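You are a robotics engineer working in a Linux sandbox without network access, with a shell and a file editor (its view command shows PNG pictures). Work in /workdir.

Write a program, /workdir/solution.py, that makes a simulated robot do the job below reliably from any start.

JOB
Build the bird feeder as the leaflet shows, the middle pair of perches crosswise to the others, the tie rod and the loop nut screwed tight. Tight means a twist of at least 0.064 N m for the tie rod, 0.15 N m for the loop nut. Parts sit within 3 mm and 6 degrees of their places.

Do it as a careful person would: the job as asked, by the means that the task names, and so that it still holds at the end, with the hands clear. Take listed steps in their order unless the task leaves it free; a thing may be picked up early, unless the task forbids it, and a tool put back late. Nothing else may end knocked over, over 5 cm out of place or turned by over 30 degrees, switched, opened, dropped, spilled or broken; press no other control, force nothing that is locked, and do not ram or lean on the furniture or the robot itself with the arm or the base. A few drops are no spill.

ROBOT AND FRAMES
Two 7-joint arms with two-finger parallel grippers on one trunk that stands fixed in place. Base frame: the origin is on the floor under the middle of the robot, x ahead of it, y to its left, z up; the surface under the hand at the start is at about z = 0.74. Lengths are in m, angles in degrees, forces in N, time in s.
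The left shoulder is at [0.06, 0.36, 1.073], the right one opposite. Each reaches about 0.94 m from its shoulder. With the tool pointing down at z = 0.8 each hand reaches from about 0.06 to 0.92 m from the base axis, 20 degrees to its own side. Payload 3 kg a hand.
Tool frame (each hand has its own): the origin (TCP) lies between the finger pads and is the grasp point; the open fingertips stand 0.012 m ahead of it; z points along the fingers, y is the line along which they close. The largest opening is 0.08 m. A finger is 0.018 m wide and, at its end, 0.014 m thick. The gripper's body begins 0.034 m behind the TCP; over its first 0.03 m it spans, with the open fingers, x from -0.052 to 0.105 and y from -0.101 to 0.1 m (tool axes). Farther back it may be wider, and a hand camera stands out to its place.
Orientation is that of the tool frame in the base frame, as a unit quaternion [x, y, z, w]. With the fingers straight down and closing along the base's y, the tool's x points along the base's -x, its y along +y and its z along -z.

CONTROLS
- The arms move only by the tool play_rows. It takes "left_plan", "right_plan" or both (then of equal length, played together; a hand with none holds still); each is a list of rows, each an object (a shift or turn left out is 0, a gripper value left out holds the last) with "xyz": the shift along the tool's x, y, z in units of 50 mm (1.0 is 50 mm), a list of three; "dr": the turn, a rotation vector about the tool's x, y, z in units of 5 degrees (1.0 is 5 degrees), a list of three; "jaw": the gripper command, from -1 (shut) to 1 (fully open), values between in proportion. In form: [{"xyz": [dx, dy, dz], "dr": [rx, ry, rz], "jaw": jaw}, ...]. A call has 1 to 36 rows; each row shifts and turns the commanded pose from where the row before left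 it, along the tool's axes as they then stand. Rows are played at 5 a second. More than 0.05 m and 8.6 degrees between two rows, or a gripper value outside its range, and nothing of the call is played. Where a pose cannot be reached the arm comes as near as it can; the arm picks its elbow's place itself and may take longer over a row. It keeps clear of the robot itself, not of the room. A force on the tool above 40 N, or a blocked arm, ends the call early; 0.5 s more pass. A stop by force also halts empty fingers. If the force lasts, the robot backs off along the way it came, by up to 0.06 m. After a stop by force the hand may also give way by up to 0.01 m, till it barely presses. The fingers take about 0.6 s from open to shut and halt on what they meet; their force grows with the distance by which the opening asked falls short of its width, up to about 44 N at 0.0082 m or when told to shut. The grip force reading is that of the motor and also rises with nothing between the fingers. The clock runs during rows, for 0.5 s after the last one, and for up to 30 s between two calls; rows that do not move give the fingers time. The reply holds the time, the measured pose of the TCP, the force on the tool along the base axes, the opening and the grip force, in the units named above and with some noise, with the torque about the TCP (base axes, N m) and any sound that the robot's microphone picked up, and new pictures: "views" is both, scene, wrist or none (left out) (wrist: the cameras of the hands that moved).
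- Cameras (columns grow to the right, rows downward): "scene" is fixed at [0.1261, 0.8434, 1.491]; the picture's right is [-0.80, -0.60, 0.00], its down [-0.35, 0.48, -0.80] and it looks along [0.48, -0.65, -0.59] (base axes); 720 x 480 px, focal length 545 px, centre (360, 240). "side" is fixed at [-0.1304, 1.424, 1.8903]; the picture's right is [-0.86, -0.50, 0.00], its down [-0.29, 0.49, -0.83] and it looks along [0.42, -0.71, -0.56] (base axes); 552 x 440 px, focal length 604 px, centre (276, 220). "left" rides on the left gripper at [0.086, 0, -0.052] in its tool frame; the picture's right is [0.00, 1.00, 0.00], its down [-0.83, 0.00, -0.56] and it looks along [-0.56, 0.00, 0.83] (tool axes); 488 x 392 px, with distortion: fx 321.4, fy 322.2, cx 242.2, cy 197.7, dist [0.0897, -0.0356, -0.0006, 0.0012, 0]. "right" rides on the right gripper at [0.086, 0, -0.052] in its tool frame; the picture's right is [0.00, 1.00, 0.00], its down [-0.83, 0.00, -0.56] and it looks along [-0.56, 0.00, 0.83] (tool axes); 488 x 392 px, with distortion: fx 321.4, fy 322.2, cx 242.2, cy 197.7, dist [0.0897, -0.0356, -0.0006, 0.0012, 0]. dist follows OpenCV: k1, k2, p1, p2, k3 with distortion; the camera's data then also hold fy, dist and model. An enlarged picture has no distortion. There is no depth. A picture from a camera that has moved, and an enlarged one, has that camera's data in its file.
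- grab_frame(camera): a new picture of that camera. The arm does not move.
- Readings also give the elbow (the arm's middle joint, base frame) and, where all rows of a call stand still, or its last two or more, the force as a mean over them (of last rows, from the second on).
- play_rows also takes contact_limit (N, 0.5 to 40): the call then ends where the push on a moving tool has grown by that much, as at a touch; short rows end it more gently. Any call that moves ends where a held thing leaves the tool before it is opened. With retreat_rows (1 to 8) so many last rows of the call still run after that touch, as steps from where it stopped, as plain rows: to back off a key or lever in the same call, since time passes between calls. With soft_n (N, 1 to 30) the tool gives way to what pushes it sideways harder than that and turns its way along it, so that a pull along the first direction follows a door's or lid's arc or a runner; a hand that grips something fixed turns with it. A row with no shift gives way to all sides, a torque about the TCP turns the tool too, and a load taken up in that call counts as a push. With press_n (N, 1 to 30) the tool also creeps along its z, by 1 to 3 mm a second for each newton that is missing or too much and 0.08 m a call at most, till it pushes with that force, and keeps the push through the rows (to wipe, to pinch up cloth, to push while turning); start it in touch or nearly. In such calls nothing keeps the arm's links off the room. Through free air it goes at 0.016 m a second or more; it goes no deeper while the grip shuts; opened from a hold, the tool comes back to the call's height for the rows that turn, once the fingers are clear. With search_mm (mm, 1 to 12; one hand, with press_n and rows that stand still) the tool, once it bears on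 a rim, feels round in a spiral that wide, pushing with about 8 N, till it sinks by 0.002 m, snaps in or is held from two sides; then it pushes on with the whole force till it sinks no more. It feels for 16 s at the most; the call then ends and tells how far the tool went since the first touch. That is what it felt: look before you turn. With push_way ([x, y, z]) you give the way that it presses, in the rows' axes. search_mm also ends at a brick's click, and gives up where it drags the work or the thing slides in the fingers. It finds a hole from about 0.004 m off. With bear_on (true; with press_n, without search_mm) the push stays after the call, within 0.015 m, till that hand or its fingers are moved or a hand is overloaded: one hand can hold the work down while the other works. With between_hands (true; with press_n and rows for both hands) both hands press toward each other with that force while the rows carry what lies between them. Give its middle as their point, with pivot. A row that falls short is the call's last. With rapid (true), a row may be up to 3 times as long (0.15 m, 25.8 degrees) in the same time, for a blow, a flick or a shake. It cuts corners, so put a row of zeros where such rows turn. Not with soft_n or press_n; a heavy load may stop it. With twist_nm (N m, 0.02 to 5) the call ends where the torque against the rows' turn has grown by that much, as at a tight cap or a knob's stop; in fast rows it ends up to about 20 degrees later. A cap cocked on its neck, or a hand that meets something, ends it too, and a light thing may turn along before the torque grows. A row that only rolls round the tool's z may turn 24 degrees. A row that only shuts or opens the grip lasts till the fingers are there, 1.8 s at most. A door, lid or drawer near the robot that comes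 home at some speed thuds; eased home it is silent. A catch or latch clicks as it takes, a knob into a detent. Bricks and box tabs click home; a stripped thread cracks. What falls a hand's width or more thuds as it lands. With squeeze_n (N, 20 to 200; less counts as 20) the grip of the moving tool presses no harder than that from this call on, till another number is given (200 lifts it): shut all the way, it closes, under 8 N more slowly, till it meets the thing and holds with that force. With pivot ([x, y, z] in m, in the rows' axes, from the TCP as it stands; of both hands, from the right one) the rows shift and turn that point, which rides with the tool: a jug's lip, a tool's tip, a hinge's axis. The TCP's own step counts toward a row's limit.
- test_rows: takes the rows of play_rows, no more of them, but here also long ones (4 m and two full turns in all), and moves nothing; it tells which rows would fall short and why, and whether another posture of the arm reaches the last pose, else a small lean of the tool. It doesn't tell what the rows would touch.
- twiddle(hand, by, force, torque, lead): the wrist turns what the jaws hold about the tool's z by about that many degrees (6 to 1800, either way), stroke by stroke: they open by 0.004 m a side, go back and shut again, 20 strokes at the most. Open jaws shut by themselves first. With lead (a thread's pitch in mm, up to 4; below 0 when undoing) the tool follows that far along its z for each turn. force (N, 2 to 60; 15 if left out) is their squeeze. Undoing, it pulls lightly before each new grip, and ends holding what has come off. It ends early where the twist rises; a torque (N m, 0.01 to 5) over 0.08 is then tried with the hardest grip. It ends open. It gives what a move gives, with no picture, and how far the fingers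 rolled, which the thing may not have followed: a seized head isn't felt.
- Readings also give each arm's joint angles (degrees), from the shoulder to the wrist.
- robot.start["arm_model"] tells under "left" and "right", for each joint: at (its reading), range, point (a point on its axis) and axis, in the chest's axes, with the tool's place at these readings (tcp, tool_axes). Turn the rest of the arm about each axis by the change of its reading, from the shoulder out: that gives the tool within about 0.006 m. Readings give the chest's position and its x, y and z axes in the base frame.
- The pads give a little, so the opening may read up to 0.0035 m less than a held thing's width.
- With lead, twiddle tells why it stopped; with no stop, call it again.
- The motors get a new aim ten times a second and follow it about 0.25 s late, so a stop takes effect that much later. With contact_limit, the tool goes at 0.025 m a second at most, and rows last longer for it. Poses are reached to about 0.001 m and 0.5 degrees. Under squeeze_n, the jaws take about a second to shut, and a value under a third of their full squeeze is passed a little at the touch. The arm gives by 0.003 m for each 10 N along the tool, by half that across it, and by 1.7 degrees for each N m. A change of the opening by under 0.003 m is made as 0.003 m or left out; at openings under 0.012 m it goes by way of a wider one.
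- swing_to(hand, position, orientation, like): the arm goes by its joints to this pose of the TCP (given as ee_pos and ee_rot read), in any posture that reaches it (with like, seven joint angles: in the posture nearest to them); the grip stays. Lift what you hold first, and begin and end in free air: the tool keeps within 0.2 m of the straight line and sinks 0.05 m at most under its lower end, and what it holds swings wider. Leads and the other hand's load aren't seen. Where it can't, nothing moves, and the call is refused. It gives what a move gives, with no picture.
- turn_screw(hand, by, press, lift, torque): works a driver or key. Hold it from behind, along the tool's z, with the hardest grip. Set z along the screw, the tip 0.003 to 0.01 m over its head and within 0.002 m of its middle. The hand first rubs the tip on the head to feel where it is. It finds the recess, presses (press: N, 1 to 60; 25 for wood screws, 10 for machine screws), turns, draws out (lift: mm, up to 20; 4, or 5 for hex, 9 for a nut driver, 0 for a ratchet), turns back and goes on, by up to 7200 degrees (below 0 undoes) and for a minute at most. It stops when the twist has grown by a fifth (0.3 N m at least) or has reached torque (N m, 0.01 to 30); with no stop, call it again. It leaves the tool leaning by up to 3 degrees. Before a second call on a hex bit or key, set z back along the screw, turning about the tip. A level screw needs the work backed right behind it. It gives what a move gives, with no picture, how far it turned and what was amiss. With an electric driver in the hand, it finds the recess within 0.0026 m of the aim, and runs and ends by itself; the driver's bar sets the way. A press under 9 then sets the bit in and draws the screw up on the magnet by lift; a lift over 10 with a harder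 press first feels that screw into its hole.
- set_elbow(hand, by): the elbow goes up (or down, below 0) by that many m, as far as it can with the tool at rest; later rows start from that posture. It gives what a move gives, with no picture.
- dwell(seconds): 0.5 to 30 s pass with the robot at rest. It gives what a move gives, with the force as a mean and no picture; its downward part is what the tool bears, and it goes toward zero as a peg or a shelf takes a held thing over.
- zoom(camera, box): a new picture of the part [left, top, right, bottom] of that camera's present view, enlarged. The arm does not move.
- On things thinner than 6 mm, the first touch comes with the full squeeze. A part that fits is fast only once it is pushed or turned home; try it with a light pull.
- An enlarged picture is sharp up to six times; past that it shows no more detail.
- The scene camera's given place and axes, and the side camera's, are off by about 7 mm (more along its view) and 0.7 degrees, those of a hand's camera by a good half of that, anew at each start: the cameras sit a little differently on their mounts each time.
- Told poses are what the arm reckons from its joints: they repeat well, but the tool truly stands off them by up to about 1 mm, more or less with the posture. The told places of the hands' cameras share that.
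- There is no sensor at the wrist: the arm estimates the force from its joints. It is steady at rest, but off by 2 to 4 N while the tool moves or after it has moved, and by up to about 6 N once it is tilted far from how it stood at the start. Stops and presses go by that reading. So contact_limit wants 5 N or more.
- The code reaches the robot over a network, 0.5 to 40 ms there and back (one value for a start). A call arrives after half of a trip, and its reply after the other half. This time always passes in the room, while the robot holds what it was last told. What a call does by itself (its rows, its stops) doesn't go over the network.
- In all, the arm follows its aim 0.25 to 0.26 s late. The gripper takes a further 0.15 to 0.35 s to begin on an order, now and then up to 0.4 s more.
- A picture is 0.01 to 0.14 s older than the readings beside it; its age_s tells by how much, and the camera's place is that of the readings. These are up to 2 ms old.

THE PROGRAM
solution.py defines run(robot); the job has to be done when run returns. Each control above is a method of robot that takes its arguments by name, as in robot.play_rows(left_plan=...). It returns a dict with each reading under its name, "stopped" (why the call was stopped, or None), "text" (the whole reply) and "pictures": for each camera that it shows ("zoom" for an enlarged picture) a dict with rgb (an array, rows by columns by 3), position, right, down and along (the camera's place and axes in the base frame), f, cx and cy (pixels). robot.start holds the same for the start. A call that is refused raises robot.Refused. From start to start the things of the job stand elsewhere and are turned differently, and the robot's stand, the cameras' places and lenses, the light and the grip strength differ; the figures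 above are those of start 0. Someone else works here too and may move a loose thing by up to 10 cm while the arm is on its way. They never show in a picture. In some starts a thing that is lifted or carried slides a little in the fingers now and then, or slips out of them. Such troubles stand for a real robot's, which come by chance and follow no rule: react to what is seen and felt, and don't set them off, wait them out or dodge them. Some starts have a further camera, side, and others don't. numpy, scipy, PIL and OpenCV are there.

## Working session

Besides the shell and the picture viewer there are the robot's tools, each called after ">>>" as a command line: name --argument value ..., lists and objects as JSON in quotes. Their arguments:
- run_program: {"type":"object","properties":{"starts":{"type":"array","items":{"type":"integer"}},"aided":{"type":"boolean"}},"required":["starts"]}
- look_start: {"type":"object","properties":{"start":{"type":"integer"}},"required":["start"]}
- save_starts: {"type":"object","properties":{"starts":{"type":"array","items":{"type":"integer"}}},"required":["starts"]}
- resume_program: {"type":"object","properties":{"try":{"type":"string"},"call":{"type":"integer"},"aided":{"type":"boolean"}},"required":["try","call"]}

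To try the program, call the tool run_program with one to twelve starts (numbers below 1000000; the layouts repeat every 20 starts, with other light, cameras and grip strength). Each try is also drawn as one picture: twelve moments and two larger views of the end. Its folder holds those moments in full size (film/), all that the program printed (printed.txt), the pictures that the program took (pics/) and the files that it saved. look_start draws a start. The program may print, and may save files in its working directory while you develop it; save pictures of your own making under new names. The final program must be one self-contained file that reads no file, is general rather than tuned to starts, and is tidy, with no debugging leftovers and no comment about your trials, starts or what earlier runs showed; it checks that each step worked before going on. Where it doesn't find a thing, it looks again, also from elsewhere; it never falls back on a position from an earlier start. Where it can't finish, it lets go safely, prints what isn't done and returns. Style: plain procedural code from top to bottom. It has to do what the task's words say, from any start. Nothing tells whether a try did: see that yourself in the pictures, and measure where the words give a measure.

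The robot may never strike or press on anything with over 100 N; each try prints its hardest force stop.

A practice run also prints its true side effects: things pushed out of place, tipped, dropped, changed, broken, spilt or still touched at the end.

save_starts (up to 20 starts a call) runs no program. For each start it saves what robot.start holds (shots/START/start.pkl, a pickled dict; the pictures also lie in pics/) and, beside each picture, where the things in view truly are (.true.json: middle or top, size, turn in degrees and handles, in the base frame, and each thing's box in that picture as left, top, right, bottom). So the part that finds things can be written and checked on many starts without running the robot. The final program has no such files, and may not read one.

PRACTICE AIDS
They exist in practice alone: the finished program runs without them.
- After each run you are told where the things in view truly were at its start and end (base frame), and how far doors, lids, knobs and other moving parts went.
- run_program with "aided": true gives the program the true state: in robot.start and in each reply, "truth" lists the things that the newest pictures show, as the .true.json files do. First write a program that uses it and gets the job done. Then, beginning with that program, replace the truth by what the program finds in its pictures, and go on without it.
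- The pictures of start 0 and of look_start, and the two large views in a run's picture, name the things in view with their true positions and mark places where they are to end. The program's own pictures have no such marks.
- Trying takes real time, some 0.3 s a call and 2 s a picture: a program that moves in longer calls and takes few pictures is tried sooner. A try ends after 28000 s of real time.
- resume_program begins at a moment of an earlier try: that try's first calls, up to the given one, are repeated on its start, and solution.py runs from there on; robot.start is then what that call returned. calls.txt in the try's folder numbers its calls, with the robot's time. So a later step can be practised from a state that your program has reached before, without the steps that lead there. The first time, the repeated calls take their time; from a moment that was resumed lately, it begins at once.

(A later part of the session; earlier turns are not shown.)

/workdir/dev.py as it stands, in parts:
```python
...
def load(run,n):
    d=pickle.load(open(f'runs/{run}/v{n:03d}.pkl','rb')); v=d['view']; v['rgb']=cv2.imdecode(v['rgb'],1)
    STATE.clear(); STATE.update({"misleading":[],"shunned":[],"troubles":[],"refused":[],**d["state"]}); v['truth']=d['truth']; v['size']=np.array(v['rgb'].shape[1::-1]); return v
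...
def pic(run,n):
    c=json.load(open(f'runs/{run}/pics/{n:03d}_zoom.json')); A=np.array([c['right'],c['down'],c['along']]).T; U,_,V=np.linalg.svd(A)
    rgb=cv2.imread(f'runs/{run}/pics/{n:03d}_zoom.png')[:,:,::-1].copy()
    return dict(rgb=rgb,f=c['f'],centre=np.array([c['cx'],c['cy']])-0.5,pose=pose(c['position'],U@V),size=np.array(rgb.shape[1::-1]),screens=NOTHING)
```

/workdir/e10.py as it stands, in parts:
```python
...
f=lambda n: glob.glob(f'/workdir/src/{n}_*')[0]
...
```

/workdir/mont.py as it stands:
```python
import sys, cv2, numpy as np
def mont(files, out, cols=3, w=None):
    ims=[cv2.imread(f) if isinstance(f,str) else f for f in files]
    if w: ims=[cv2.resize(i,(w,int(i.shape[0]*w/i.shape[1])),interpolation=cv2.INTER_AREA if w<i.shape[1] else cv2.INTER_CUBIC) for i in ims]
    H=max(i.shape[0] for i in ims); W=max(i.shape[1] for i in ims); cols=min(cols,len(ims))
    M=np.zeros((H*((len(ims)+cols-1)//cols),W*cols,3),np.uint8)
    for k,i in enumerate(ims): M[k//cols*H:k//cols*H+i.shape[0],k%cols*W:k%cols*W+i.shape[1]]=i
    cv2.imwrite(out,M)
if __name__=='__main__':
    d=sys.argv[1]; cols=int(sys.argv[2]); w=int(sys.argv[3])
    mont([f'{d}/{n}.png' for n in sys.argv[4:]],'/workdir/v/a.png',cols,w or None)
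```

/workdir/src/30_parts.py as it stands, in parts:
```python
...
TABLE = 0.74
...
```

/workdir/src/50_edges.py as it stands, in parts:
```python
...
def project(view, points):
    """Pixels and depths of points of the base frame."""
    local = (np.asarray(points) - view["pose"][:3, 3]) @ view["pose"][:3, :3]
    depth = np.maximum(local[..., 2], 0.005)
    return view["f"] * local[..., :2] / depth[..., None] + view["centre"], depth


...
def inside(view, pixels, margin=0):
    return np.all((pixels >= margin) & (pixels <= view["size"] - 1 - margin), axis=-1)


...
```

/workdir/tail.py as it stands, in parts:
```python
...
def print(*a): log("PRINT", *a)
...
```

View /workdir/v/a.png

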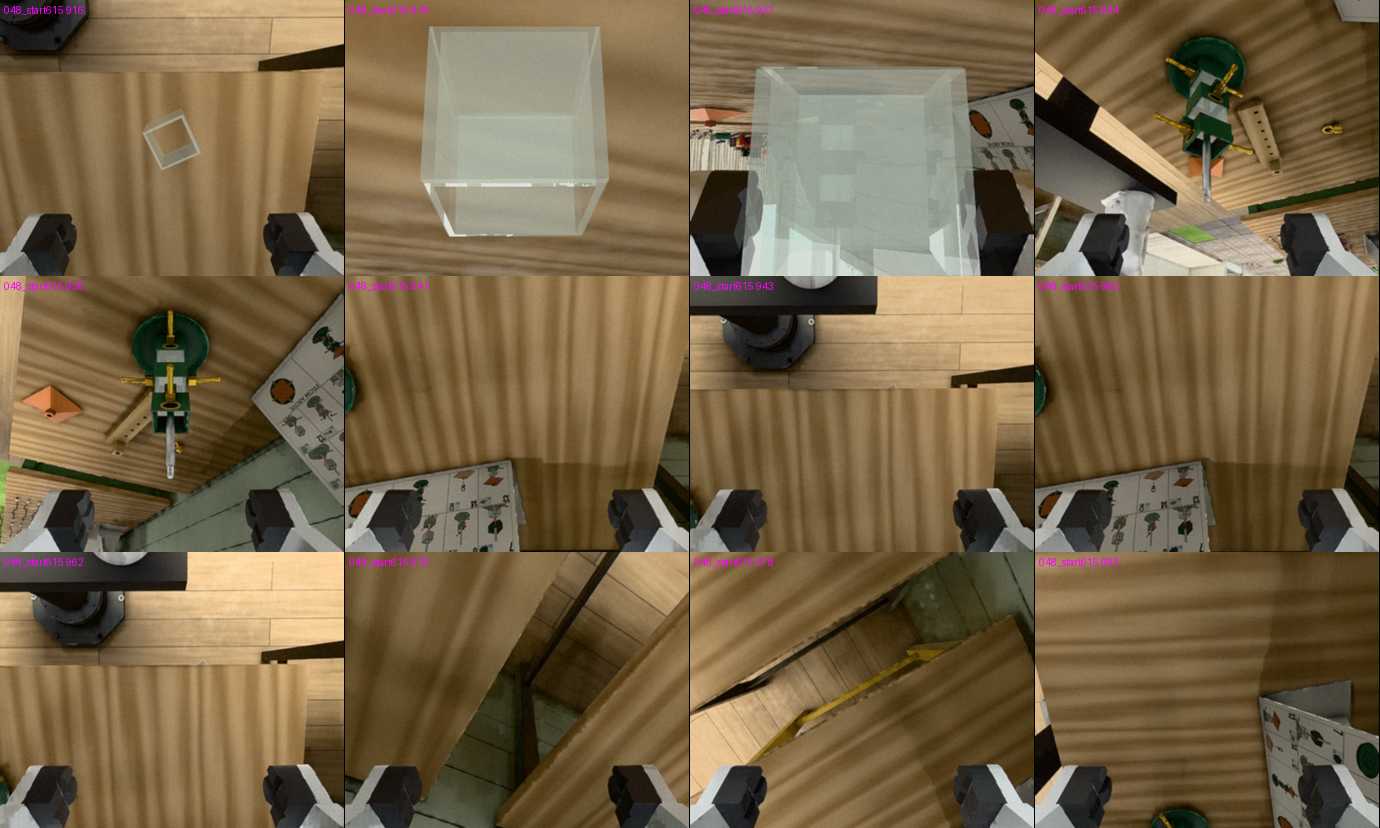

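```bash
cd /workdir && grep -n "" runs/048_start615/calls.txt | sed -n 880,915p | cut -c1-200; cat > t81.py <<'E'
from dev import *
def on_table(v,px,z=TABLE):
    d=v['pose'][:3,:3]@np.r_[(np.array(px)-v['centre'])/v['f'],1]; o=v['pose'][:3,3]; return o+d*(z-o[2])/d[2]
v=pic('048_start615',916); s=v['size'][0]/345
for p in ((10,71),(160,71),(320,72),(172,140),(305,190)): print(p,on_table(v,np.array(p)*s))
E
python3 t81.py; cat src/30_parts.py | sed -n 40,123p
```

```text
880:880 1398.1 s zoom
881:881 1409.3 s swing_to
882:882 1409.3 s zoom
883:883 1413.5 s play_rows
884:884 1415.3 s swing_to
885:885 1415.3 s zoom
886:886 1417.3 s swing_to
887:887 1417.3 s zoom
888:888 1419.5 s swing_to
889:889 1419.5 s zoom
890:890 1421.2 s swing_to
891:891 1421.2 s zoom
892:892 1422.5 s play_rows
893:893 1424.4 s swing_to
894:894 1426.5 s swing_to
895:895 1426.5 s zoom
896:896 1428.5 s swing_to
897:897 1428.5 s zoom
898:898 1430.1 s swing_to
899:899 1430.1 s zoom
900:900 1431.9 s swing_to
901:901 1431.9 s zoom
902:902 1435.8 s swing_to
903:903 1437.9 s swing_to
904:904 1437.9 s zoom
905:905 1439.9 s swing_to
906:906 1440.0 s zoom
907:907 1442.2 s swing_to
908:908 1442.2 s zoom
909:909 1444.5 s swing_to
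910:910 1444.5 s zoom
911:911 1447.0 s swing_to
912:912 1450.0 s swing_to
913:913 1450.0 s zoom
914:914 1452.0 s swing_to
915:915 1452.0 s zoom
(10, 71) [0.3269 0.3509 0.74  ]
(160, 71) [0.3267 0.5409 0.74  ]
(320, 72) [0.3277 0.7436 0.74  ]
(172, 140) [0.4169 0.5562 0.74  ]
(305, 190) [0.4911 0.7478 0.74  ]
           "tube": "pale", "rod": "pale"}
THREADS = {"rod": 8 * MM, "nut": 6 * MM}     # how far each is screwed
PITCH = 1.25 * MM


def quarters(count):
    return [turn("z", 360 * k / count) for k in range(count)]


# The turns that leave a part as it was.
SYMMETRIES = {"dish": quarters(4), "rod": quarters(12), "cone": quarters(24), "block": quarters(2),
              "perch": quarters(1), "roof": quarters(4), "nut": quarters(2),
              "tube": quarters(4) + [shift(z=0.05) @ turn("x", 180) @ q for q in quarters(4)]}


def rests(kind, *turns):
    return [shift(z=TABLE - apply(way, SHAPES[kind]["corners"])[:, 2].min()) @ way for way in turns]


# The ways in which a part can lie on the table; the first is the right way up.
RESTS = {"dish": rests("dish", np.eye(4)),
         "rod": rests("rod", turn("y", 90)),
         "cone": rests("cone", np.eye(4), turn("y", 180), turn("y", 112)),
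         "block": rests("block", np.eye(4), turn("x", 180), turn("x", 90)),
         "perch": rests("perch", turn("y", 13), turn("x", 180), turn("y", 2) @ turn("x", 90),
                        turn("y", 2) @ turn("x", -90), turn("y", -75), turn("y", -90)),
         "tube": rests("tube", np.eye(4), turn("x", 90)),
         "roof": rests("roof", np.eye(4), turn("x", 143)),
         "nut": rests("nut", np.eye(4), turn("x", 105))}
# A perch's bar may also lie on an edge, of the rack or the dish, and the tie rod may lie across other things.
ASKEW = {"perch": [shift(z=TABLE + 22 * MM) @ turn("y", 2), *rests("perch", turn("y", -15)),
                   *rests("perch", *(turn("y", a) @ turn("x", b) for a in (-23, 26) for b in (75, -75, 180)))],
         "rod": [shift(z=25 * MM) @ RESTS["rod"][0], *rests("rod", turn("y", 84), turn("y", 96))]}


def grip(place, width, spare=14):
    """The tool's pose in a part's frame, the part's width between the pads, and the opening that clears it."""
    return {"pose": place, "width": width * MM, "opening": min(width + spare, 79) * MM}


def pinch(point, frame, width, backs, tilts=range(-180, 180, 15)):
    """Grips from all round one line of closing (the frame's y), with the pads drawn back from it by backs."""
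    return [grip(shift(*np.multiply(point, MM)) @ frame @ tool(yaw, tilt) @ shift(z=-back * MM), width)
            for yaw in (0, 180) for tilt in tilts for back in backs]


# Grips with which a part can be built in: the tie rod then passes beside the hand.
FITTING = {
    "rod": [grip(shift(z=260 * MM) @ tool(0), 12, 24)],
    "cone": [grip(shift(7 * MM, 0, 33.5 * MM) @ tool(0, -65), 20, 16)],
    "block": [grip(turn("z", yaw) @ shift(-26 * MM, 0, 28 * MM) @ tool(0, 37), 58) for yaw in (0, 90)],
    "perch": [grip(shift(6.5 * MM, 0, 15 * MM) @ tool(180, 21), 13, 9)],
    "tube": [grip(shift(-22 * MM, 0, 37 * MM) @ tool(0, 40), 50)],
    "roof": [grip(shift(z=39.5 * MM) @ tool(yaw), 24, 14) for yaw in (0, 45)],
    "nut": [grip(shift(z=32 * MM) @ tool(0), 5.6, 34)],
}
# Grips that only serve to move a part or to hand it over.
CARRYING = {
    "rod": [g for z in (144, 120, 168) for g in pinch((0, 0, z), np.eye(4), 12, (6, 8.5), (-90, 90))],
    "cone": pinch((0, 0, 23), np.eye(4), 20, (3, 8)) + pinch((0, 0, 2), np.eye(4), 40, (2, 7)),
    "block": [g for x in (-15, 0, 15) for g in pinch((x, 0, 19), np.eye(4), 58, (10,), range(0, 360, 30))]
             + pinch((0, 0, 25), turn("z", 90), 58, (4,), range(-60, 61, 30)),
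    "perch": pinch((0, 0, 5), np.eye(4), 13, (8,)) + pinch((34, 0, 5), np.eye(4), 7.6, (8.5,))
             + pinch((34, 0, 5), turn("x", 90), 7.6, (8.5,))
             + pinch((22.5, 0, 5), turn("z", 90), 59, (8,), range(0, 360, 30))
             + pinch((21.5, 0, 5), turn("y", -13) @ turn("z", 90), 59, (6,), range(-45, 46, 15)),
    "tube": [g for x in (0, 14) for g in pinch((x, 0, 25), np.eye(4), 50, (20,), range(-90, 91, 15))]
            + pinch((23.5, 0, 25), turn("y", 90) @ turn("z", 90), 50, (0,), (-20, 0, 20)),
    "roof": pinch((0, 0, 33), np.eye(4), 24, (2, 7)) + pinch((0, 0, 2.5), np.eye(4), 58, (10,)),
    "nut": [g for yaw in (0, 90) for g in pinch((0, 0, 8), turn("z", yaw), 22, (3, 6))],
}
# Further grips for a part that has fallen close to something else.
PICKING = {
    "block": [g for side in (1, -1) for g in pinch((0, 25.5 * side, 19), np.eye(4), 7, (13,))],
    "perch": [g for yaw in (0, 90) for g in pinch((0, 0, -7), turn("z", yaw), 8, (6,))]
             + [g for x in (20, 34, 46) for roll in range(0, 180, 30)
                for g in pinch((x, 0, 5), turn("x", roll), 8, (8.5,))]
             + [grip(shift(22.5 * MM, 0, 5 * MM) @ tool(yaw, tilt) @ shift((head + tip) / 2 * MM, 0, -7 * MM)
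                     @ turn("z", (tip - head) * yaw / 90), 59)
                for yaw in (90, -90) for tilt in range(0, 360, 15) for head in (-9, 0, 9) for tip in (-6, 0, 6)],
    "nut": [g for yaw in (30, 60, 120, 150) for g in pinch((0, 0, 8), turn("z", yaw), 22, (6,))],
}
```

```bash
cd /workdir; cat tail.py; cat build.sh
```

```text
# ================================================================ development aids (not in the final program)
import pickle as _pickle, time as _time, traceback as _tb, zlib as _zlib, base64 as _b64
np.set_printoptions(precision=4, suppress=True, linewidth=200)
_D = {"n": 0, "calls": 0, "t0": _time.time(), "c0": _time.process_time(), "truth": [], "view": None, "fits": []}
_NAMES = {'feeder dish': 'dish', 'tie rod': 'rod', 'perch': 'perch', 'seed tube': 'tube', 'port block': 'block', 'seed cone': 'cone', 'feeder roof': 'roof', 'loop nut': 'nut'}
def log(*a):
    with open("log.txt", "a") as f: _print(f"[{STATE['now']['time_s']:.0f}s c{_D['calls']} v{_D['n']}]", *a, file=f)
_print = print
def print(*a): log("PRINT", *a)
class _Robot:
    def __init__(self, r): self.r = r; self.start = r.start; self.Refused = r.Refused
    def __getattr__(self, name):
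        def call(**kw):
            _D["calls"] += 1
            reply = getattr(self.r, name)(**kw)
            if reply.get("truth"): _D["truth"] = reply["truth"]["things"] if isinstance(reply["truth"], dict) else reply["truth"]
            text = [l for l in reply["text"].split("\n") if l and not l.startswith(("left_", "right_", "chest", "time_s"))]
            if name != "zoom" and (reply.get("stopped") or any(w in reply["text"] for w in ("reach", "short", "thud", "crack", "click", "sound", "heard", "strokes"))): log("  !", name, (reply.get("stopped") or "")[:90], " ".join(t for t in text if "joints allow" not in t and t != reply.get("stopped"))[:160])
            return reply
        return call
def _small(v): return {k: (cv2.imencode(".jpg", x, [cv2.IMWRITE_JPEG_QUALITY, 97])[1] if k == "rgb" else x) for k, x in v.items() if k not in ("slopes", "masks")}
def _state(): return {k: ([{a: b for a, b in t.items() if a != "views"} for t in v] if k == "things" else {a: b for a, b in v.items() if a != "pictures"} if k == "now" else v) for k, v in STATE.items() if k != "misleading"}
_photo = photograph
def photograph(robot, hand, points=None):
    v = _photo(robot, hand, points); _D["n"] += 1; v["id"] = _D["n"]
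    _pickle.dump({"view": _small(v), "state": _state(), "truth": _D["truth"]}, open(f"v{_D['n']:03d}.pkl", "wb")); return v
def err(thing):
    m = middle_of(thing["kind"], thing["pose"]); c = [t for t in _D["truth"] if _NAMES.get(t["name"]) == thing["kind"]]
    if not c: return "no truth"
    t = min(c, key=lambda t: np.linalg.norm(m - t["centre"]))
    return f"err {np.round((m - t['centre']) * 1000, 1)} lean {lean_of(thing['pose']):.1f}/{t['tilt']} yaw {heading(thing['pose']):.1f}/{t['yaw']}"
def show_things():
    for t in STATE["things"]: log("   ", t["kind"], middle_of(t["kind"], t["pose"]).round(3), f"lean {lean_of(t['pose']):.0f} yaw {heading(t['pose']):.0f} s {t.get('score', 0):.2f}")
def checkpoint(name):
    _pickle.dump((_state(), _D["calls"], _D["n"]), open(f"cp_{name}.pkl", "wb")); log("checkpoint", name, f"cpu {_time.process_time() - _D['c0']:.0f} real {_time.time() - _D['t0']:.0f}")
def restore(robot, text):
    s, _D["calls"], _D["n"] = _pickle.loads(_zlib.decompress(_b64.b64decode(text))); STATE.clear(); STATE.update({"misleading": [], "shunned": [], "troubles": [], "refused": [], "clearings": 0, "astray": False, ("trail", "left"): [], ("trail", "right"): [], **s}); note(robot.start)
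_measure = measure
def measure(views, things, frame, spread, search):
    m, share = _measure(views, things, frame, spread, search); c = m @ frame
    if _tb.extract_stack()[-2].name == "fit_feeder" or _tb.extract_stack()[-3].name == "fit_feeder": return m, share
    log("    fit", "+".join(t["kind"] for t in things[:2]), [v.get("id") for v in views], f"{share:.2f}", ((c[:3, 3] - frame[:3, 3]) @ frame[:3, :3] * 1000).round(1), np.degrees(rotation_vector(frame[:3, :3].T @ c[:3, :3])).round(1)); return m, share
def _wrap(name, after):
    f = globals()[name]
    def g(*a, **k):
        r = f(*a, **k); after(r, *a); return r
    globals()[name] = g
_wrap("sharpen", lambda r, robot, h, t: log("  sharpen", h, t["kind"], err(t)))
_wrap("grasp", lambda r, robot, h, t, g: t["kind"] in THREADS and t["pose"][2, 3] and False or log("  grasp", h, t["kind"], gap(h)))
_wrap("measure_hold", lambda r, v, t: log("  hold", err(t)))
_wrap("sight_seat", lambda r, robot, t, st, *a: log("  support", err(last_built(st["support"]))))
_wrap("sight_rod_top", lambda r, robot, t: log("  rod top", r, "axis", last_built("dish")["pose"][:2, 3]))
_wrap("descend", lambda r, robot, t, p, hs: log("  descend", r, ((t["pose"][:3, 3] - p[:3, 3]) * 1000).round(1), STATE["now"][t["hand"] + "_ft_force"]))
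_wrap("is_seated", lambda r, v, t, st: log("  seated", r, err(t)))
_wrap("look_closely", lambda r, robot, t: log("  looked", t["kind"], [(x["kind"], round(x["score"], 2), err(x)) for x in STATE["things"] if x.get("views")]))
_wrap("turn_feeder", lambda r, robot, *d: log("  turned", d, err(last_built("dish"))))
_wrap("put_down", lambda r, robot, h, *p: log("  put down", h))
_carry = carry_out
def carry_out(robot, step):
    n = len(built_things()) - 1
    checkpoint(f"s{n}"); log("STEP", n, step["kind"]); _carry(robot, step)
_recover = recover
def recover(robot, step, attempt=2):
    _D["rec"] = _D.get("rec", 0) + 1; checkpoint(f"h{_D['rec']}"); return _recover(robot, step, attempt)
def steps(robot, first, last, hitch=False):
    try:
        if hitch: recover(robot, LEAFLET[first])
        for n in range(first, last): carry_out(robot, LEAFLET[n])
        checkpoint(f"s{last}")
    except Exception: print(_tb.format_exc()); checkpoint("fail")
_run = run
def run(robot):
    try: _run(_Robot(robot)); checkpoint("end")
    except Exception: print(_tb.format_exc()); checkpoint("fail")
_wrap("has_caught", lambda r, robot, t, st: log("  caught", r))
_wrap("turns_along", lambda r, robot, h, lean: log("  turns along", r))
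_wrap("stroke", lambda r, robot, h, d, p, *a: log("  stroke", round(d), round(r), tool_pose(h)[:3, 3], STATE["now"][h + "_ft_force"], STATE["now"][h + "_wrist_torque"][2]))
_wrap("sight_feeder", lambda r, robot, h, *d: log("  feeder", err(last_built("dish"))))
_wrap("locate_feeder", lambda r, robot: log("  located", err(last_built("dish"))))
_wrap("part_at_place", lambda r, v, st: log("  at place", r and (round(r["score"], 2), err(r))))
_wrap("hand_over", lambda r, robot, g, gs: log("  handed over from", g))
_wrap("post_watcher", lambda r, robot, t, p: log("  watcher", r, r and tool_pose(r)[:3, 3], f"perch way {heading(p):.0f}"))
_wrap("hold_aside", lambda r, robot, h: log("  aside", h, tool_pose(h)[:3, 3]))
#!/bin/bash
# build.sh [dev files...]: src/*.py (+ dev files) -> solution.py
cd /workdir; cat src/*.py "$@" > solution.py; python3 -m py_compile solution.py && wc -l solution.py
```

```bash
cd /workdir && sed -n 862,881p runs/048_start615/calls.txt; cat t13.py; cat runs/048_start615/film/../printed.txt | head -3; python3 - <<'E'
import json,glob
d=json.load(open(glob.glob('/workdir/shots/15/pics/*scene.true.json')[0])); print(d.keys()); 
for t in d['things']: print(t['name'],t['centre'])
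E
```

```text
862 1373.0 s play_rows
863 1373.0 s zoom
864 1374.4 s play_rows
865 1378.2 s swing_to
866 1378.2 s zoom
867 1379.8 s play_rows
868 1382.5 s play_rows
869 1383.2 s play_rows
870 1383.9 s play_rows
871 1384.6 s play_rows
872 1386.2 s play_rows
873 1388.7 s play_rows
874 1388.8 s zoom
875 1391.3 s swing_to
876 1393.5 s swing_to
877 1394.7 s swing_to
878 1396.8 s play_rows
879 1398.1 s swing_to
880 1398.1 s zoom
881 1409.3 s swing_to
from dev import *
for n in map(int,sys.argv[1:]):
    st=true_world(n); STATE['now']=st; things_of('dish')[0]['built']=True
    for hand, side in (("left", 1), ("right", -1)): STATE["home", hand] = reach_paths(hand, [[shift(0.33, 0.58 * side, 1.17) @ tool(0)]], surroundings())[0][0]
    for hand in HANDS:
        p=st['pictures'][hand]; STATE['lens',hand]=p['f'],np.array([p['cx'],p['cy']]),np.array(p['rgb'].shape[1::-1]); STATE['mount',hand]=np.eye(4)
    STATE["area"] = Delaunay([thing["pose"][:2, 3] for thing in STATE["things"] if thing["kind"] != "leaflet"])
    STATE['things'].append(dict(kind='nut',pose=shift(.40,-.38,0)@turn('z',40*n)@RESTS['nut'][1],score=1))
    out=[]; t0=time.time()
    for step in LEAFLET:
        kind=step['kind']; fits={h:fitting_options(step,h) for h in HANDS}; fitters={h:[w['grip'] for w in ws] for h,ws in fits.items() if ws}
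        things=[t for t in things_of(kind) if not t.get('built')]
        plans=[(w['cost']+f['cost'],t,w,f) for t in things for h in fitters for f in fits[h] for w in ways_to_take(t,h,[f['grip']])[:1]]
        if not fitters: out.append(kind+':NOFIT'); break
        if plans: c,t,w,f=min(plans,key=lambda p:p[0]); how=w['hand'][0].upper()
        else:
            t=things[0]; takes=sorted(best_of_each_grip(sorted((w for h in HANDS for w in ways_to_take(t,h,FITTING[kind]+CARRYING[kind])),key=cost_of)),key=cost_of)
            r=plan_relay(t,takes,fitters); ho=None if r else plan_handover(t,takes,fitters); how='relay' if r else 'hand'+ho['hand'][0] if ho else 'NONE%d'%len(takes); f=min((w for ws in fits.values() for w in ws),key=cost_of); c=f['cost']
        if f['angle']: move_things(built_things(),spin(f['angle']))
        if kind=='perch':
            h=f['hand']; f2=ways_to_fit(step,h,[f['grip']])[0]; now=dict(st); T=chain(h,f2['posture'][None])[0][0]
            now[h+'_joint angles']=np.degrees(f2['posture']); now[h+'_ee_pos']=T[:3,3]; now[h+'_ee_rot']=Rotation.from_matrix(T[:3,:3]).as_quat(); now[h+'_finger_gap']=.013; now[other(h)+'_joint angles']=np.degrees(STATE['home',other(h)]); STATE['now']=now
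            t.update(hand=h,hold=inverse(f['grip']['pose'])); t['pose']=T@t['hold']; t1=time.time(); ws=watching_postures(t,f2['place']); how+=f"[d{heading(f2['place']):.0f} w{len(ws)} {time.time()-t1:.0f}s]"; t['hand']=None; STATE['now']=st
        t.update(pose=seat_of(step,f['seat']),built=True,standing=False); out.append(f"{kind[:2]}:{how}{f['angle'] or ''}({c:.1f})")
    print(n,' '.join(out),f'{time.time()-t0:.0f}s',flush=True)
Fitting the perch: the perch can't be fitted as it was held.
Fitting the block: the block doesn't sit in the fingers as it should.
Going by the last look: the block doesn't sit in the fingers as it should
dict_keys(['time_s', 'things'])
feeder dish [0.609, 0.019, 0.75]
seed cone [0.698, 0.275, 0.754]
port block [0.43, -0.129, 0.759]
perch [0.392, 0.042, 0.746]
perch [0.793, -0.085, 0.746]
seed tube [0.409, 0.556, 0.765]
port block [0.395, 0.295, 0.759]
perch [0.538, -0.215, 0.746]
perch [0.629, -0.228, 0.761]
seed tube [0.541, 0.156, 0.765]
port block [0.632, 0.476, 0.759]
perch [0.625, -0.264, 0.761]
perch [0.723, -0.392, 0.746]
seed tube [0.659, 0.146, 0.765]
feeder roof [0.426, -0.292, 0.76]
tie rod [0.638, -0.349, 0.888]
```

```bash
cd /workdir && cat src/55_find.py
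```

```text
# ---------------------------------------------------------------- finding things by their colour and outline

def trend(brightness, tint):
    """The usual tint at each brightness, as a curve."""
    terms = np.vander(brightness / 100, 3, increasing=True)
    factors = np.array([np.median(tint), 0, 0])
    for _ in range(6):
        weighted = terms.T / (1 + ((tint - terms @ factors) / 4) ** 2)
        factors = np.linalg.solve(weighted @ terms + np.diag([0, 0.002, 0.002]) * weighted[0].sum(), weighted @ tint)
    levels = np.linspace(*np.percentile(brightness, [1, 99]), 12)
    return levels, np.vander(levels / 100, 3, increasing=True) @ factors


def colour_masks(view):
    """The pixels that are greener, more golden, more orange, paler or much darker than the table's wood."""
    if "masks" not in view:
        red, green, blue = cv2.GaussianBlur(view["rgb"].astype(np.float32), (0, 0), 0.7).transpose(2, 0, 1)
        tints, richness = (red - green, green - blue), (green - blue) / (green + 20)
        wood = (tints[0] > 3) & (tints[0] < 1.6 * tints[1]) & (richness > 0.12) & (richness < 0.6)
        key = ("wood", view["hand"])
        if key not in STATE or wood.mean() > 0.45:
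            wood &= np.abs(richness / np.percentile(richness[wood], 60) - 1) < 0.35
            STATE[key] = [trend(green[wood][::7], tint[wood][::7]) for tint in tints], np.median(green[wood])
        curves, level = STATE[key]
        redness, yellowness = ((tint - np.interp(green, *curve)) / level for tint, curve in zip(tints, curves))
        greenish = (redness < -0.1) & (red < 0.87 * green)
        view["masks"] = {"green": greenish, "gold": (yellowness > 0.15) & (yellowness > redness) & ~greenish,
                         "orange": (redness > 0.15) & (redness > yellowness),
                         "pale": (yellowness < -0.09) & ~greenish & (green > 0.55 * level),
                         "dark": (green < 0.35 * level) & ~greenish}
    return view["masks"]


def paint(view, triangles, size=None, origin=0):
    """The pixels that the triangles cover, in the whole picture or in a window of it."""
    canvas = np.zeros(view["rgb"].shape[:2] if size is None else size[::-1], np.uint8)
    pixels, depth = project(view, triangles)
    side, other = pixels[:, 1] - pixels[:, 0], pixels[:, 2] - pixels[:, 0]
    facing = (side[:, 0] * other[:, 1] < side[:, 1] * other[:, 0]) & (depth.min(1) > 0.005)
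    for corners in np.clip((pixels[facing] - origin) * 16, -2e5, 2e5).astype(np.int32):
        cv2.fillConvexPoly(canvas, corners, 1, cv2.LINE_8, 4)
    return canvas


def grow(mask, pixels):
    return cv2.dilate(mask.astype(np.uint8), cv2.getStructuringElement(cv2.MORPH_ELLIPSE, (2 * pixels + 1,) * 2))


def middle_of(kind, place):
    return apply(place, SHAPES[kind]["middle"])


def triangles_of(things):
    return np.concatenate([NOTHING] + [apply(t["pose"], SHAPES[t["kind"]]["triangles"]) for t in things])


def covered(view, things):
    """The pixels taken by the fingers and by these things."""
    return (grow(paint(view, view["screens"]), 9) | grow(paint(view, triangles_of(things)), 3)) > 0


def read_mask(view, mask, points):
    """The mask's values where points show, and whether they show."""
    pixels = project(view, points)[0]
    shown = inside(view, pixels)
    pixels = np.where(shown[..., None], pixels + 0.5, 0).astype(int)
    return mask[pixels[..., 1], pixels[..., 0]] & shown, shown


def share_in_view(view, kind, place, unknown):
    return read_mask(view, ~unknown, apply(place, SHAPES[kind]["cloud"][::3]))[0].mean()


def match_outline(view, kind, place, unknown, reach):
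    """Slides a part's outline over its colour by up to reach pixels; gives the best overlap (0 to 1) and pose."""
    masks = colour_masks(view)
    pixels = project(view, apply(place, SHAPES[kind]["corners"]))[0]
    rim = int(np.clip(np.ptp(pixels, axis=0).max() / 14, 2, 8))
    origin = np.floor(np.maximum(pixels.min(0), -300)).astype(int) - rim
    size = np.ceil(np.minimum(pixels.max(0), 800)).astype(int) + rim + 1 - origin
    if size.min() < 3:
        return 0.0, place
    body = paint(view, apply(place, SHAPES[kind]["triangles"]), size, origin)
    around = grow(body, rim) - grow(body, 1)
    known = ~(unknown | masks["dark"]) if COLOURS[kind] == "green" else ~unknown
    window = np.float32([[1, 0, reach - origin[0]], [0, 1, reach - origin[1]]])
    seen, known = (cv2.warpAffine(image.view(np.uint8), window, tuple(map(int, size + 2 * reach)))
                   for image in (masks[COLOURS[kind]] & known, known))
    within, shown, beside = (cv2.matchTemplate(image, template, cv2.TM_CCORR)
                             for image, template in ((seen, body), (known, body), (seen, around)))
    score = within / (shown + 0.25 * (int(body.sum()) - shown) + 1.5 * beside + 1)
    row, column = np.unravel_index(score.argmax(), score.shape)
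    middle = middle_of(kind, place)
    moved = point_at(view, project(view, middle)[0] + (column - reach, row - reach), middle[2])
    return float(score.max()), shift(*(moved - middle)) @ place


def over_rack(points, margin):
    """Which points lie over the rack's base, widened by a margin."""
    middles = [apply(inverse(rack["pose"]), points)[..., :2] - (0.113, 0.01) for rack in things_of("rack")]
    return np.any([np.all(np.abs(middle) < np.add((0.135, 0.03), margin), -1) for middle in middles], 0)


def rests_at(kind, point):
    """The ways in which a part can lie near a point: on the table, in the dish, on the rack or against it."""
    if kind == "rod":
        return RESTS[kind] + ASKEW[kind]
    away = min([1.0] + [np.linalg.norm(dish["pose"][:2, 3] - point[:2]) for dish in site()])
    heights = (5.2, 11) if away < 0.07 else (0, 22) if over_rack(point, 0.035) else (0, 9) if away < 0.1 else (0,)
    askew = ASKEW.get(kind, []) if len(heights) > 1 else []
    return [shift(z=height * MM) @ rest for height in heights for rest in RESTS[kind]] + askew


def is_possible(kind, place):
    """Whether a part at a pose lies on the table and not inside the rack."""
    cloud = apply(place, SHAPES[kind]["cloud"])
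    return over_table(place[:3, 3]) and np.mean(over_rack(cloud, -0.002) & (cloud[:, 2] < TABLE + 0.019)) < 0.25


def propose(view, kind, pixel, unknown, reach):
    """Likely poses of a part that shows near a pixel, as (overlap, pose): two for each way in which it can lie."""
    proposals = []
    for rest in rests_at(kind, point_at(view, pixel, TABLE + 0.015)):
        span = 360 // min(len(SYMMETRIES[kind]), 4) if abs(rest[2, 2]) > 0.999 else 360
        matches = []
        for yaw in range(0, 1 if kind == "cone" and span < 360 else span, 4 if kind == "rod" else 12):
            place = turn("z", yaw) @ rest
            middle = middle_of(kind, place)
            matches.append(match_outline(view, kind, shift(*(point_at(view, pixel, middle[2]) - middle)) @ place,
                                         unknown, reach))
        peaks = [match for k, match in enumerate(matches)
                 if match[0] >= max(matches[k - 1][0], matches[(k + 1) % len(matches)][0])]
        proposals += [match_outline(view, kind, place, unknown, reach // 2 + 1)
                      for _, place in sorted(peaks, key=lambda match: -match[0])[:2]]
    return proposals


def in_rack(kind, point):
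    """The pose of a perch in the rack's hole nearest to a point, if there is one near."""
    places = [rack["pose"] @ shift((48 + 36 * k) * MM, 0, 22 * MM) @ turn("z", 90) @ turn("y", 2)
              for rack in things_of("rack") for k in range(6) if kind == "perch"]
    return [place for place in places if np.linalg.norm(middle_of(kind, place) - point) < 0.02]


def over_table(point):
    return 0.17 < point[0] < STATE["wall"] and abs(point[1]) < 0.8


def fit_on_table(view, kind, guess):
    return fit_edges([view], SHAPES[kind], guess, (0.006, 0.006, 0.001, 0.5, 0.5, 8), 0.004)


def explain_patch(view, colour, pixel, extent, unknown):
    """The part that best explains a coloured patch that is extent pixels long, with its score."""
    length = extent * project(view, point_at(view, pixel, TABLE))[1] / view["f"]
    proposals = []
    for kind in filter(is_wanted, NUMBERS):
        if COLOURS[kind] == colour and 0.8 < length / SHAPES[kind]["radius"] < 8:
            proposals += [(*match, kind) for match in propose(view, kind, pixel, unknown, int(0.4 * extent) + 2)]
            for place in in_rack(kind, point_at(view, pixel, TABLE + 0.027)):
                overlap, place = match_outline(view, kind, place, unknown, 6)
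                proposals.append((overlap + 0.2, place, kind))
    proposals = sorted((proposal for proposal in proposals if proposal[0] > 0.45 and is_possible(*proposal[:0:-1])),
                       key=lambda proposal: -proposal[0])
    best = {"score": 0.0}
    for overlap, place, kind in proposals[:6]:
        if share_in_view(view, kind, place, unknown) > 0.6:
            place, share = fit_on_table(view, kind, place)
            score = share * (overlap + match_outline(view, kind, place, unknown, 1)[0]) / 2
            if score > best["score"]:
                best = {"kind": kind, "pose": place, "score": score,
                        "rivals": [rival for _, rival, name in proposals if name == kind][:10]}
    return best


def screening(colour):
    """The things that a part of a colour can't be seen against."""
    return [t for t in STATE["things"] if t["kind"] != "rack" and (t["kind"] != "dish" or colour in ("green", "pale"))]


def update_things(view, colours=("green", "orange", "gold", "pale")):
    """Drops the loose parts that a wide view doesn't show where they were, and adds those it shows anew."""
    masks = colour_masks(view)
    for thing in loose_things():
        kind, depth = thing["kind"], project(view, thing["pose"][:3, 3])[1]
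        unknown = covered(view, [t for t in screening(COLOURS[kind]) if t is not thing])
        if share_in_view(view, kind, thing["pose"], unknown) > 0.6:
            overlap, place = match_outline(view, kind, thing["pose"], unknown, int(0.008 * view["f"] / depth))
            place, share = fit_on_table(view, kind, place if overlap > 0.5 else thing["pose"])
            if share * overlap < 0.25 and (share < 0.5 or overlap < 0.15):
                forget(thing)
            elif share * overlap > 0.8 * thing["score"]:
                thing.update(pose=place, score=share * overlap)
    for colour in colours:
        tried = np.zeros_like(masks[colour])
        for _ in range(16):
            unknown = covered(view, screening(colour))
            free = cv2.morphologyEx((masks[colour] & ~unknown & ~tried).view(np.uint8), cv2.MORPH_OPEN, np.ones((2, 2)))
            _, labels, stats, centres = cv2.connectedComponentsWithStats(free)
            spots = [point_at(view, centre, TABLE) for centre in np.nan_to_num(centres)]
            areas = [stats[k, 4] * (project(view, spot)[1] / view["f"]) ** 2 * (k > 0 and over_table(spot))
                     for k, spot in enumerate(spots)]
            patch = int(np.argmax(areas))
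            if areas[patch] < 0.0002:
                break
            best = explain_patch(view, colour, centres[patch], stats[patch, 2:4].max(), unknown)
            if best["score"] > 0.33:
                STATE["things"].append(best)
            else:
                tried |= labels == patch


def find_leaflet(views):
    """Finds the leaflet as a pale board with wood beyond its lower edge and its sides; the wall is just behind."""
    yaws = range(-32, 33, 4)
    spots = [(x, y, TABLE) for x in np.arange(0.5, 1.0, 0.012) for y in np.arange(-0.7, 0.7, 0.02)]
    places = np.tile(np.array([turn("z", yaw) for yaw in yaws]), (len(spots), 1, 1))
    places[:, :3, 3] = np.repeat(spots, len(yaws), axis=0)
    probes = [((0, y, 0.017), (-0.008, y, -0.006)) for y in (-0.18, -0.06, 0.06, 0.18)]
    probes += [((0, 0.195 * side, z), (0, 0.23 * side, z)) for side in (1, -1) for z in (0.025, 0.06)]
    total, count = np.zeros((2, len(probes), len(places)))
    for view in views:
        pale, free = colour_masks(view)["pale"], ~covered(view, [])
        for k, probe in enumerate(probes):
            on, off = (places[:, :3, :3] @ point + places[:, :3, 3] for point in apply(LEANING, probe))
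            shown = read_mask(view, free, on)[0] & read_mask(view, free, off)[0]
            total[k] += shown & read_mask(view, pale, on)[0] & ~read_mask(view, pale, off)[0]
            count[k] += shown
    score = np.mean(total / (count + 0.5), axis=0)
    if score.max() > 0.42:
        place = fit_edges(views, SHAPES["leaflet"], places[score.argmax()], (0.01, 0.01, 0.003, 0.1, 1, 3), 0.012)[0]
        STATE["things"].append({"kind": "leaflet", "pose": place, "fixed": True, "score": score.max()})
        STATE["wall"] = place[0, 3] + 0.25


def row_of_holes(view):
    """The best row of six dark or golden spots, spaced as the rack's holes are: its score and its middle's pose."""
    masks, green = colour_masks(view), view["rgb"][..., 1]
    spots = (masks["gold"] | (green < 0.62 * cv2.medianBlur(green, 15))) & ~covered(view, [])
    pitch = 0.002
    points = np.stack(np.meshgrid(np.arange(0.15, 1.0, pitch), np.arange(-0.8, 0.8, pitch), [TABLE + 0.025],
                                  indexing="ij"), -1)[:, :, 0]
    spot = read_mask(view, spots, points)[0].astype(np.float32)
    bare = read_mask(view, ~(spots | masks["pale"] | masks["green"] | masks["dark"]), points)[0].astype(np.float32)
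    spot, bare = cv2.blur(grow(spot, 1).astype(np.float32), (3, 3)), cv2.blur(bare, (3, 3))
    best = (-1.0, None)
    for yaw in range(0, 180, 2):
        way = turn("z", yaw)[:2, 0] * 0.018 / pitch
        score = sum(np.roll(spot if k % 2 else 0.5 * bare, tuple(np.round(-k * way).astype(int)), (0, 1))
                    for k in range(-6, 7)) / 9.5
        if score.max() > best[0]:
            best = (score.max(), shift(*points.reshape(-1, 3)[score.argmax(), :2], TABLE) @ turn("z", yaw))
    return best


def rod_shown(views, rack):
    """The share of the tie rod's edges that some views show over the stand of a rack at a pose."""
    place = rack @ shift(z=0.004)
    shares = [fit_edges([view], SHAPES["rod"], place, (0.006, 0.006, 0.001, 1.5, 1.5, 0.01), 0.01)[1]
              for view in views if share_in_view(view, "rod", place, covered(view, [])) > 0.4]
    return sum(shares) / max(len(shares), 1)


def fit_rack(view, guess):
    for search in (0.045, 0.004):
        guess, share = fit_edges([view], SHAPES["rack"], guess, (search, search, 0.001, 0.2, 0.2, 3), search)
    return guess, share * share_in_view(view, "rack", guess, covered(view, [])) ** 0.5


def find_rack(views):
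    """Finds the rack by its holes, its edges and the tie rod that stands in one of its ends."""
    rows = sorted(((*row_of_holes(view), view) for view in views), key=lambda row: -row[0])
    fits = []
    for score, middle, view in rows[:4]:
        for end in quarters(2):
            place, share = max((fit_rack(view, middle @ end @ turn("z", yaw) @ shift(-0.138))
                                for yaw in range(-12, 13, 3)), key=lambda fit: fit[1])
            fits.append((place, score * (share + rod_shown(views, place)) / 2))
    place, score = max(fits, key=lambda fit: fit[1])
    if score > 0.39:
        STATE["things"].append({"kind": "rack", "pose": place, "fixed": True, "score": score})
        expect_rod_in_stand()


def expect_rod_in_stand():
    for rack in things_of("rack"):
        STATE["things"].append({"kind": "rod", "pose": rack["pose"] @ shift(z=0.004), "standing": True, "score": 0.6})


def things_of(kind):
    return [thing for thing in STATE["things"] if thing["kind"] == kind]


def loose_things():
    return [thing for thing in STATE["things"] if not any(map(thing.get, ("fixed", "standing", "built", "hand")))]


def is_wanted(kind):
    """Whether a part of some kind may still lie about."""
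    return sum(any(map(thing.get, ("standing", "built", "hand"))) for thing in things_of(kind)) < NUMBERS[kind]


def built_things():
    return [thing for thing in STATE["things"] if thing.get("built")]


def site():
    """The room that the feeder takes while it is being built."""
    return [{"kind": "site", "pose": dish["pose"], "fixed": True} for dish in things_of("dish") if dish.get("built")]


def forget(thing):
    STATE["things"] = [other for other in STATE["things"] if other is not thing]
```

```bash
cd /workdir
cat > t82.py <<'E'
from dev import *
ims=[]
for s in range(600,620):
    run=f'{"046" if s<610 else "048"}_start{s}'
    fs=sorted(int(f.split('/')[-1].split('_')[0]) for f in glob.glob(f'runs/{run}/pics/*zoom.json'))[:8]
    xs=np.arange(1.1,0.05,-0.006); ys=np.arange(1.0,-1.0,-0.006)
    P=np.stack(np.meshgrid(xs,ys,[TABLE],indexing='ij'),-1)[:,:,0]
    acc=np.zeros(P.shape); w=np.zeros(P.shape[:2])
    for n in fs:
        v=pic(run,n); px,d=project(v,P); ok=inside(v,px)&(px[...,1]<v['size'][1]*.76); q=np.where(ok[...,None],px,0).astype(int)
        acc+=v['rgb'][q[...,1],q[...,0]]*ok[...,None]; w+=ok
    im=np.ascontiguousarray((acc/np.maximum(w,1)[...,None]).astype(np.uint8)[:,:,::-1])
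    for x in (0.2,0.3,0.4): r=int((1.1-x)/0.006); cv2.line(im,(0,r),(25,r),(255,0,255),1); cv2.line(im,(160,r),(170,r),(255,0,255),1)
    for y in (-.8,-.6,.6,.8): c=int((1-y)/0.006); cv2.line(im,(c,70),(c,90),(255,0,255),1)
    cv2.putText(im,str(s),(2,12),0,.45,(255,255,0),1); ims.append(im)
cv2.imwrite('v/a.png',np.vstack([np.hstack(ims[i:i+4]) for i in range(0,20,4)]))
E
python3 t82.py
```

```text
(no output)
```

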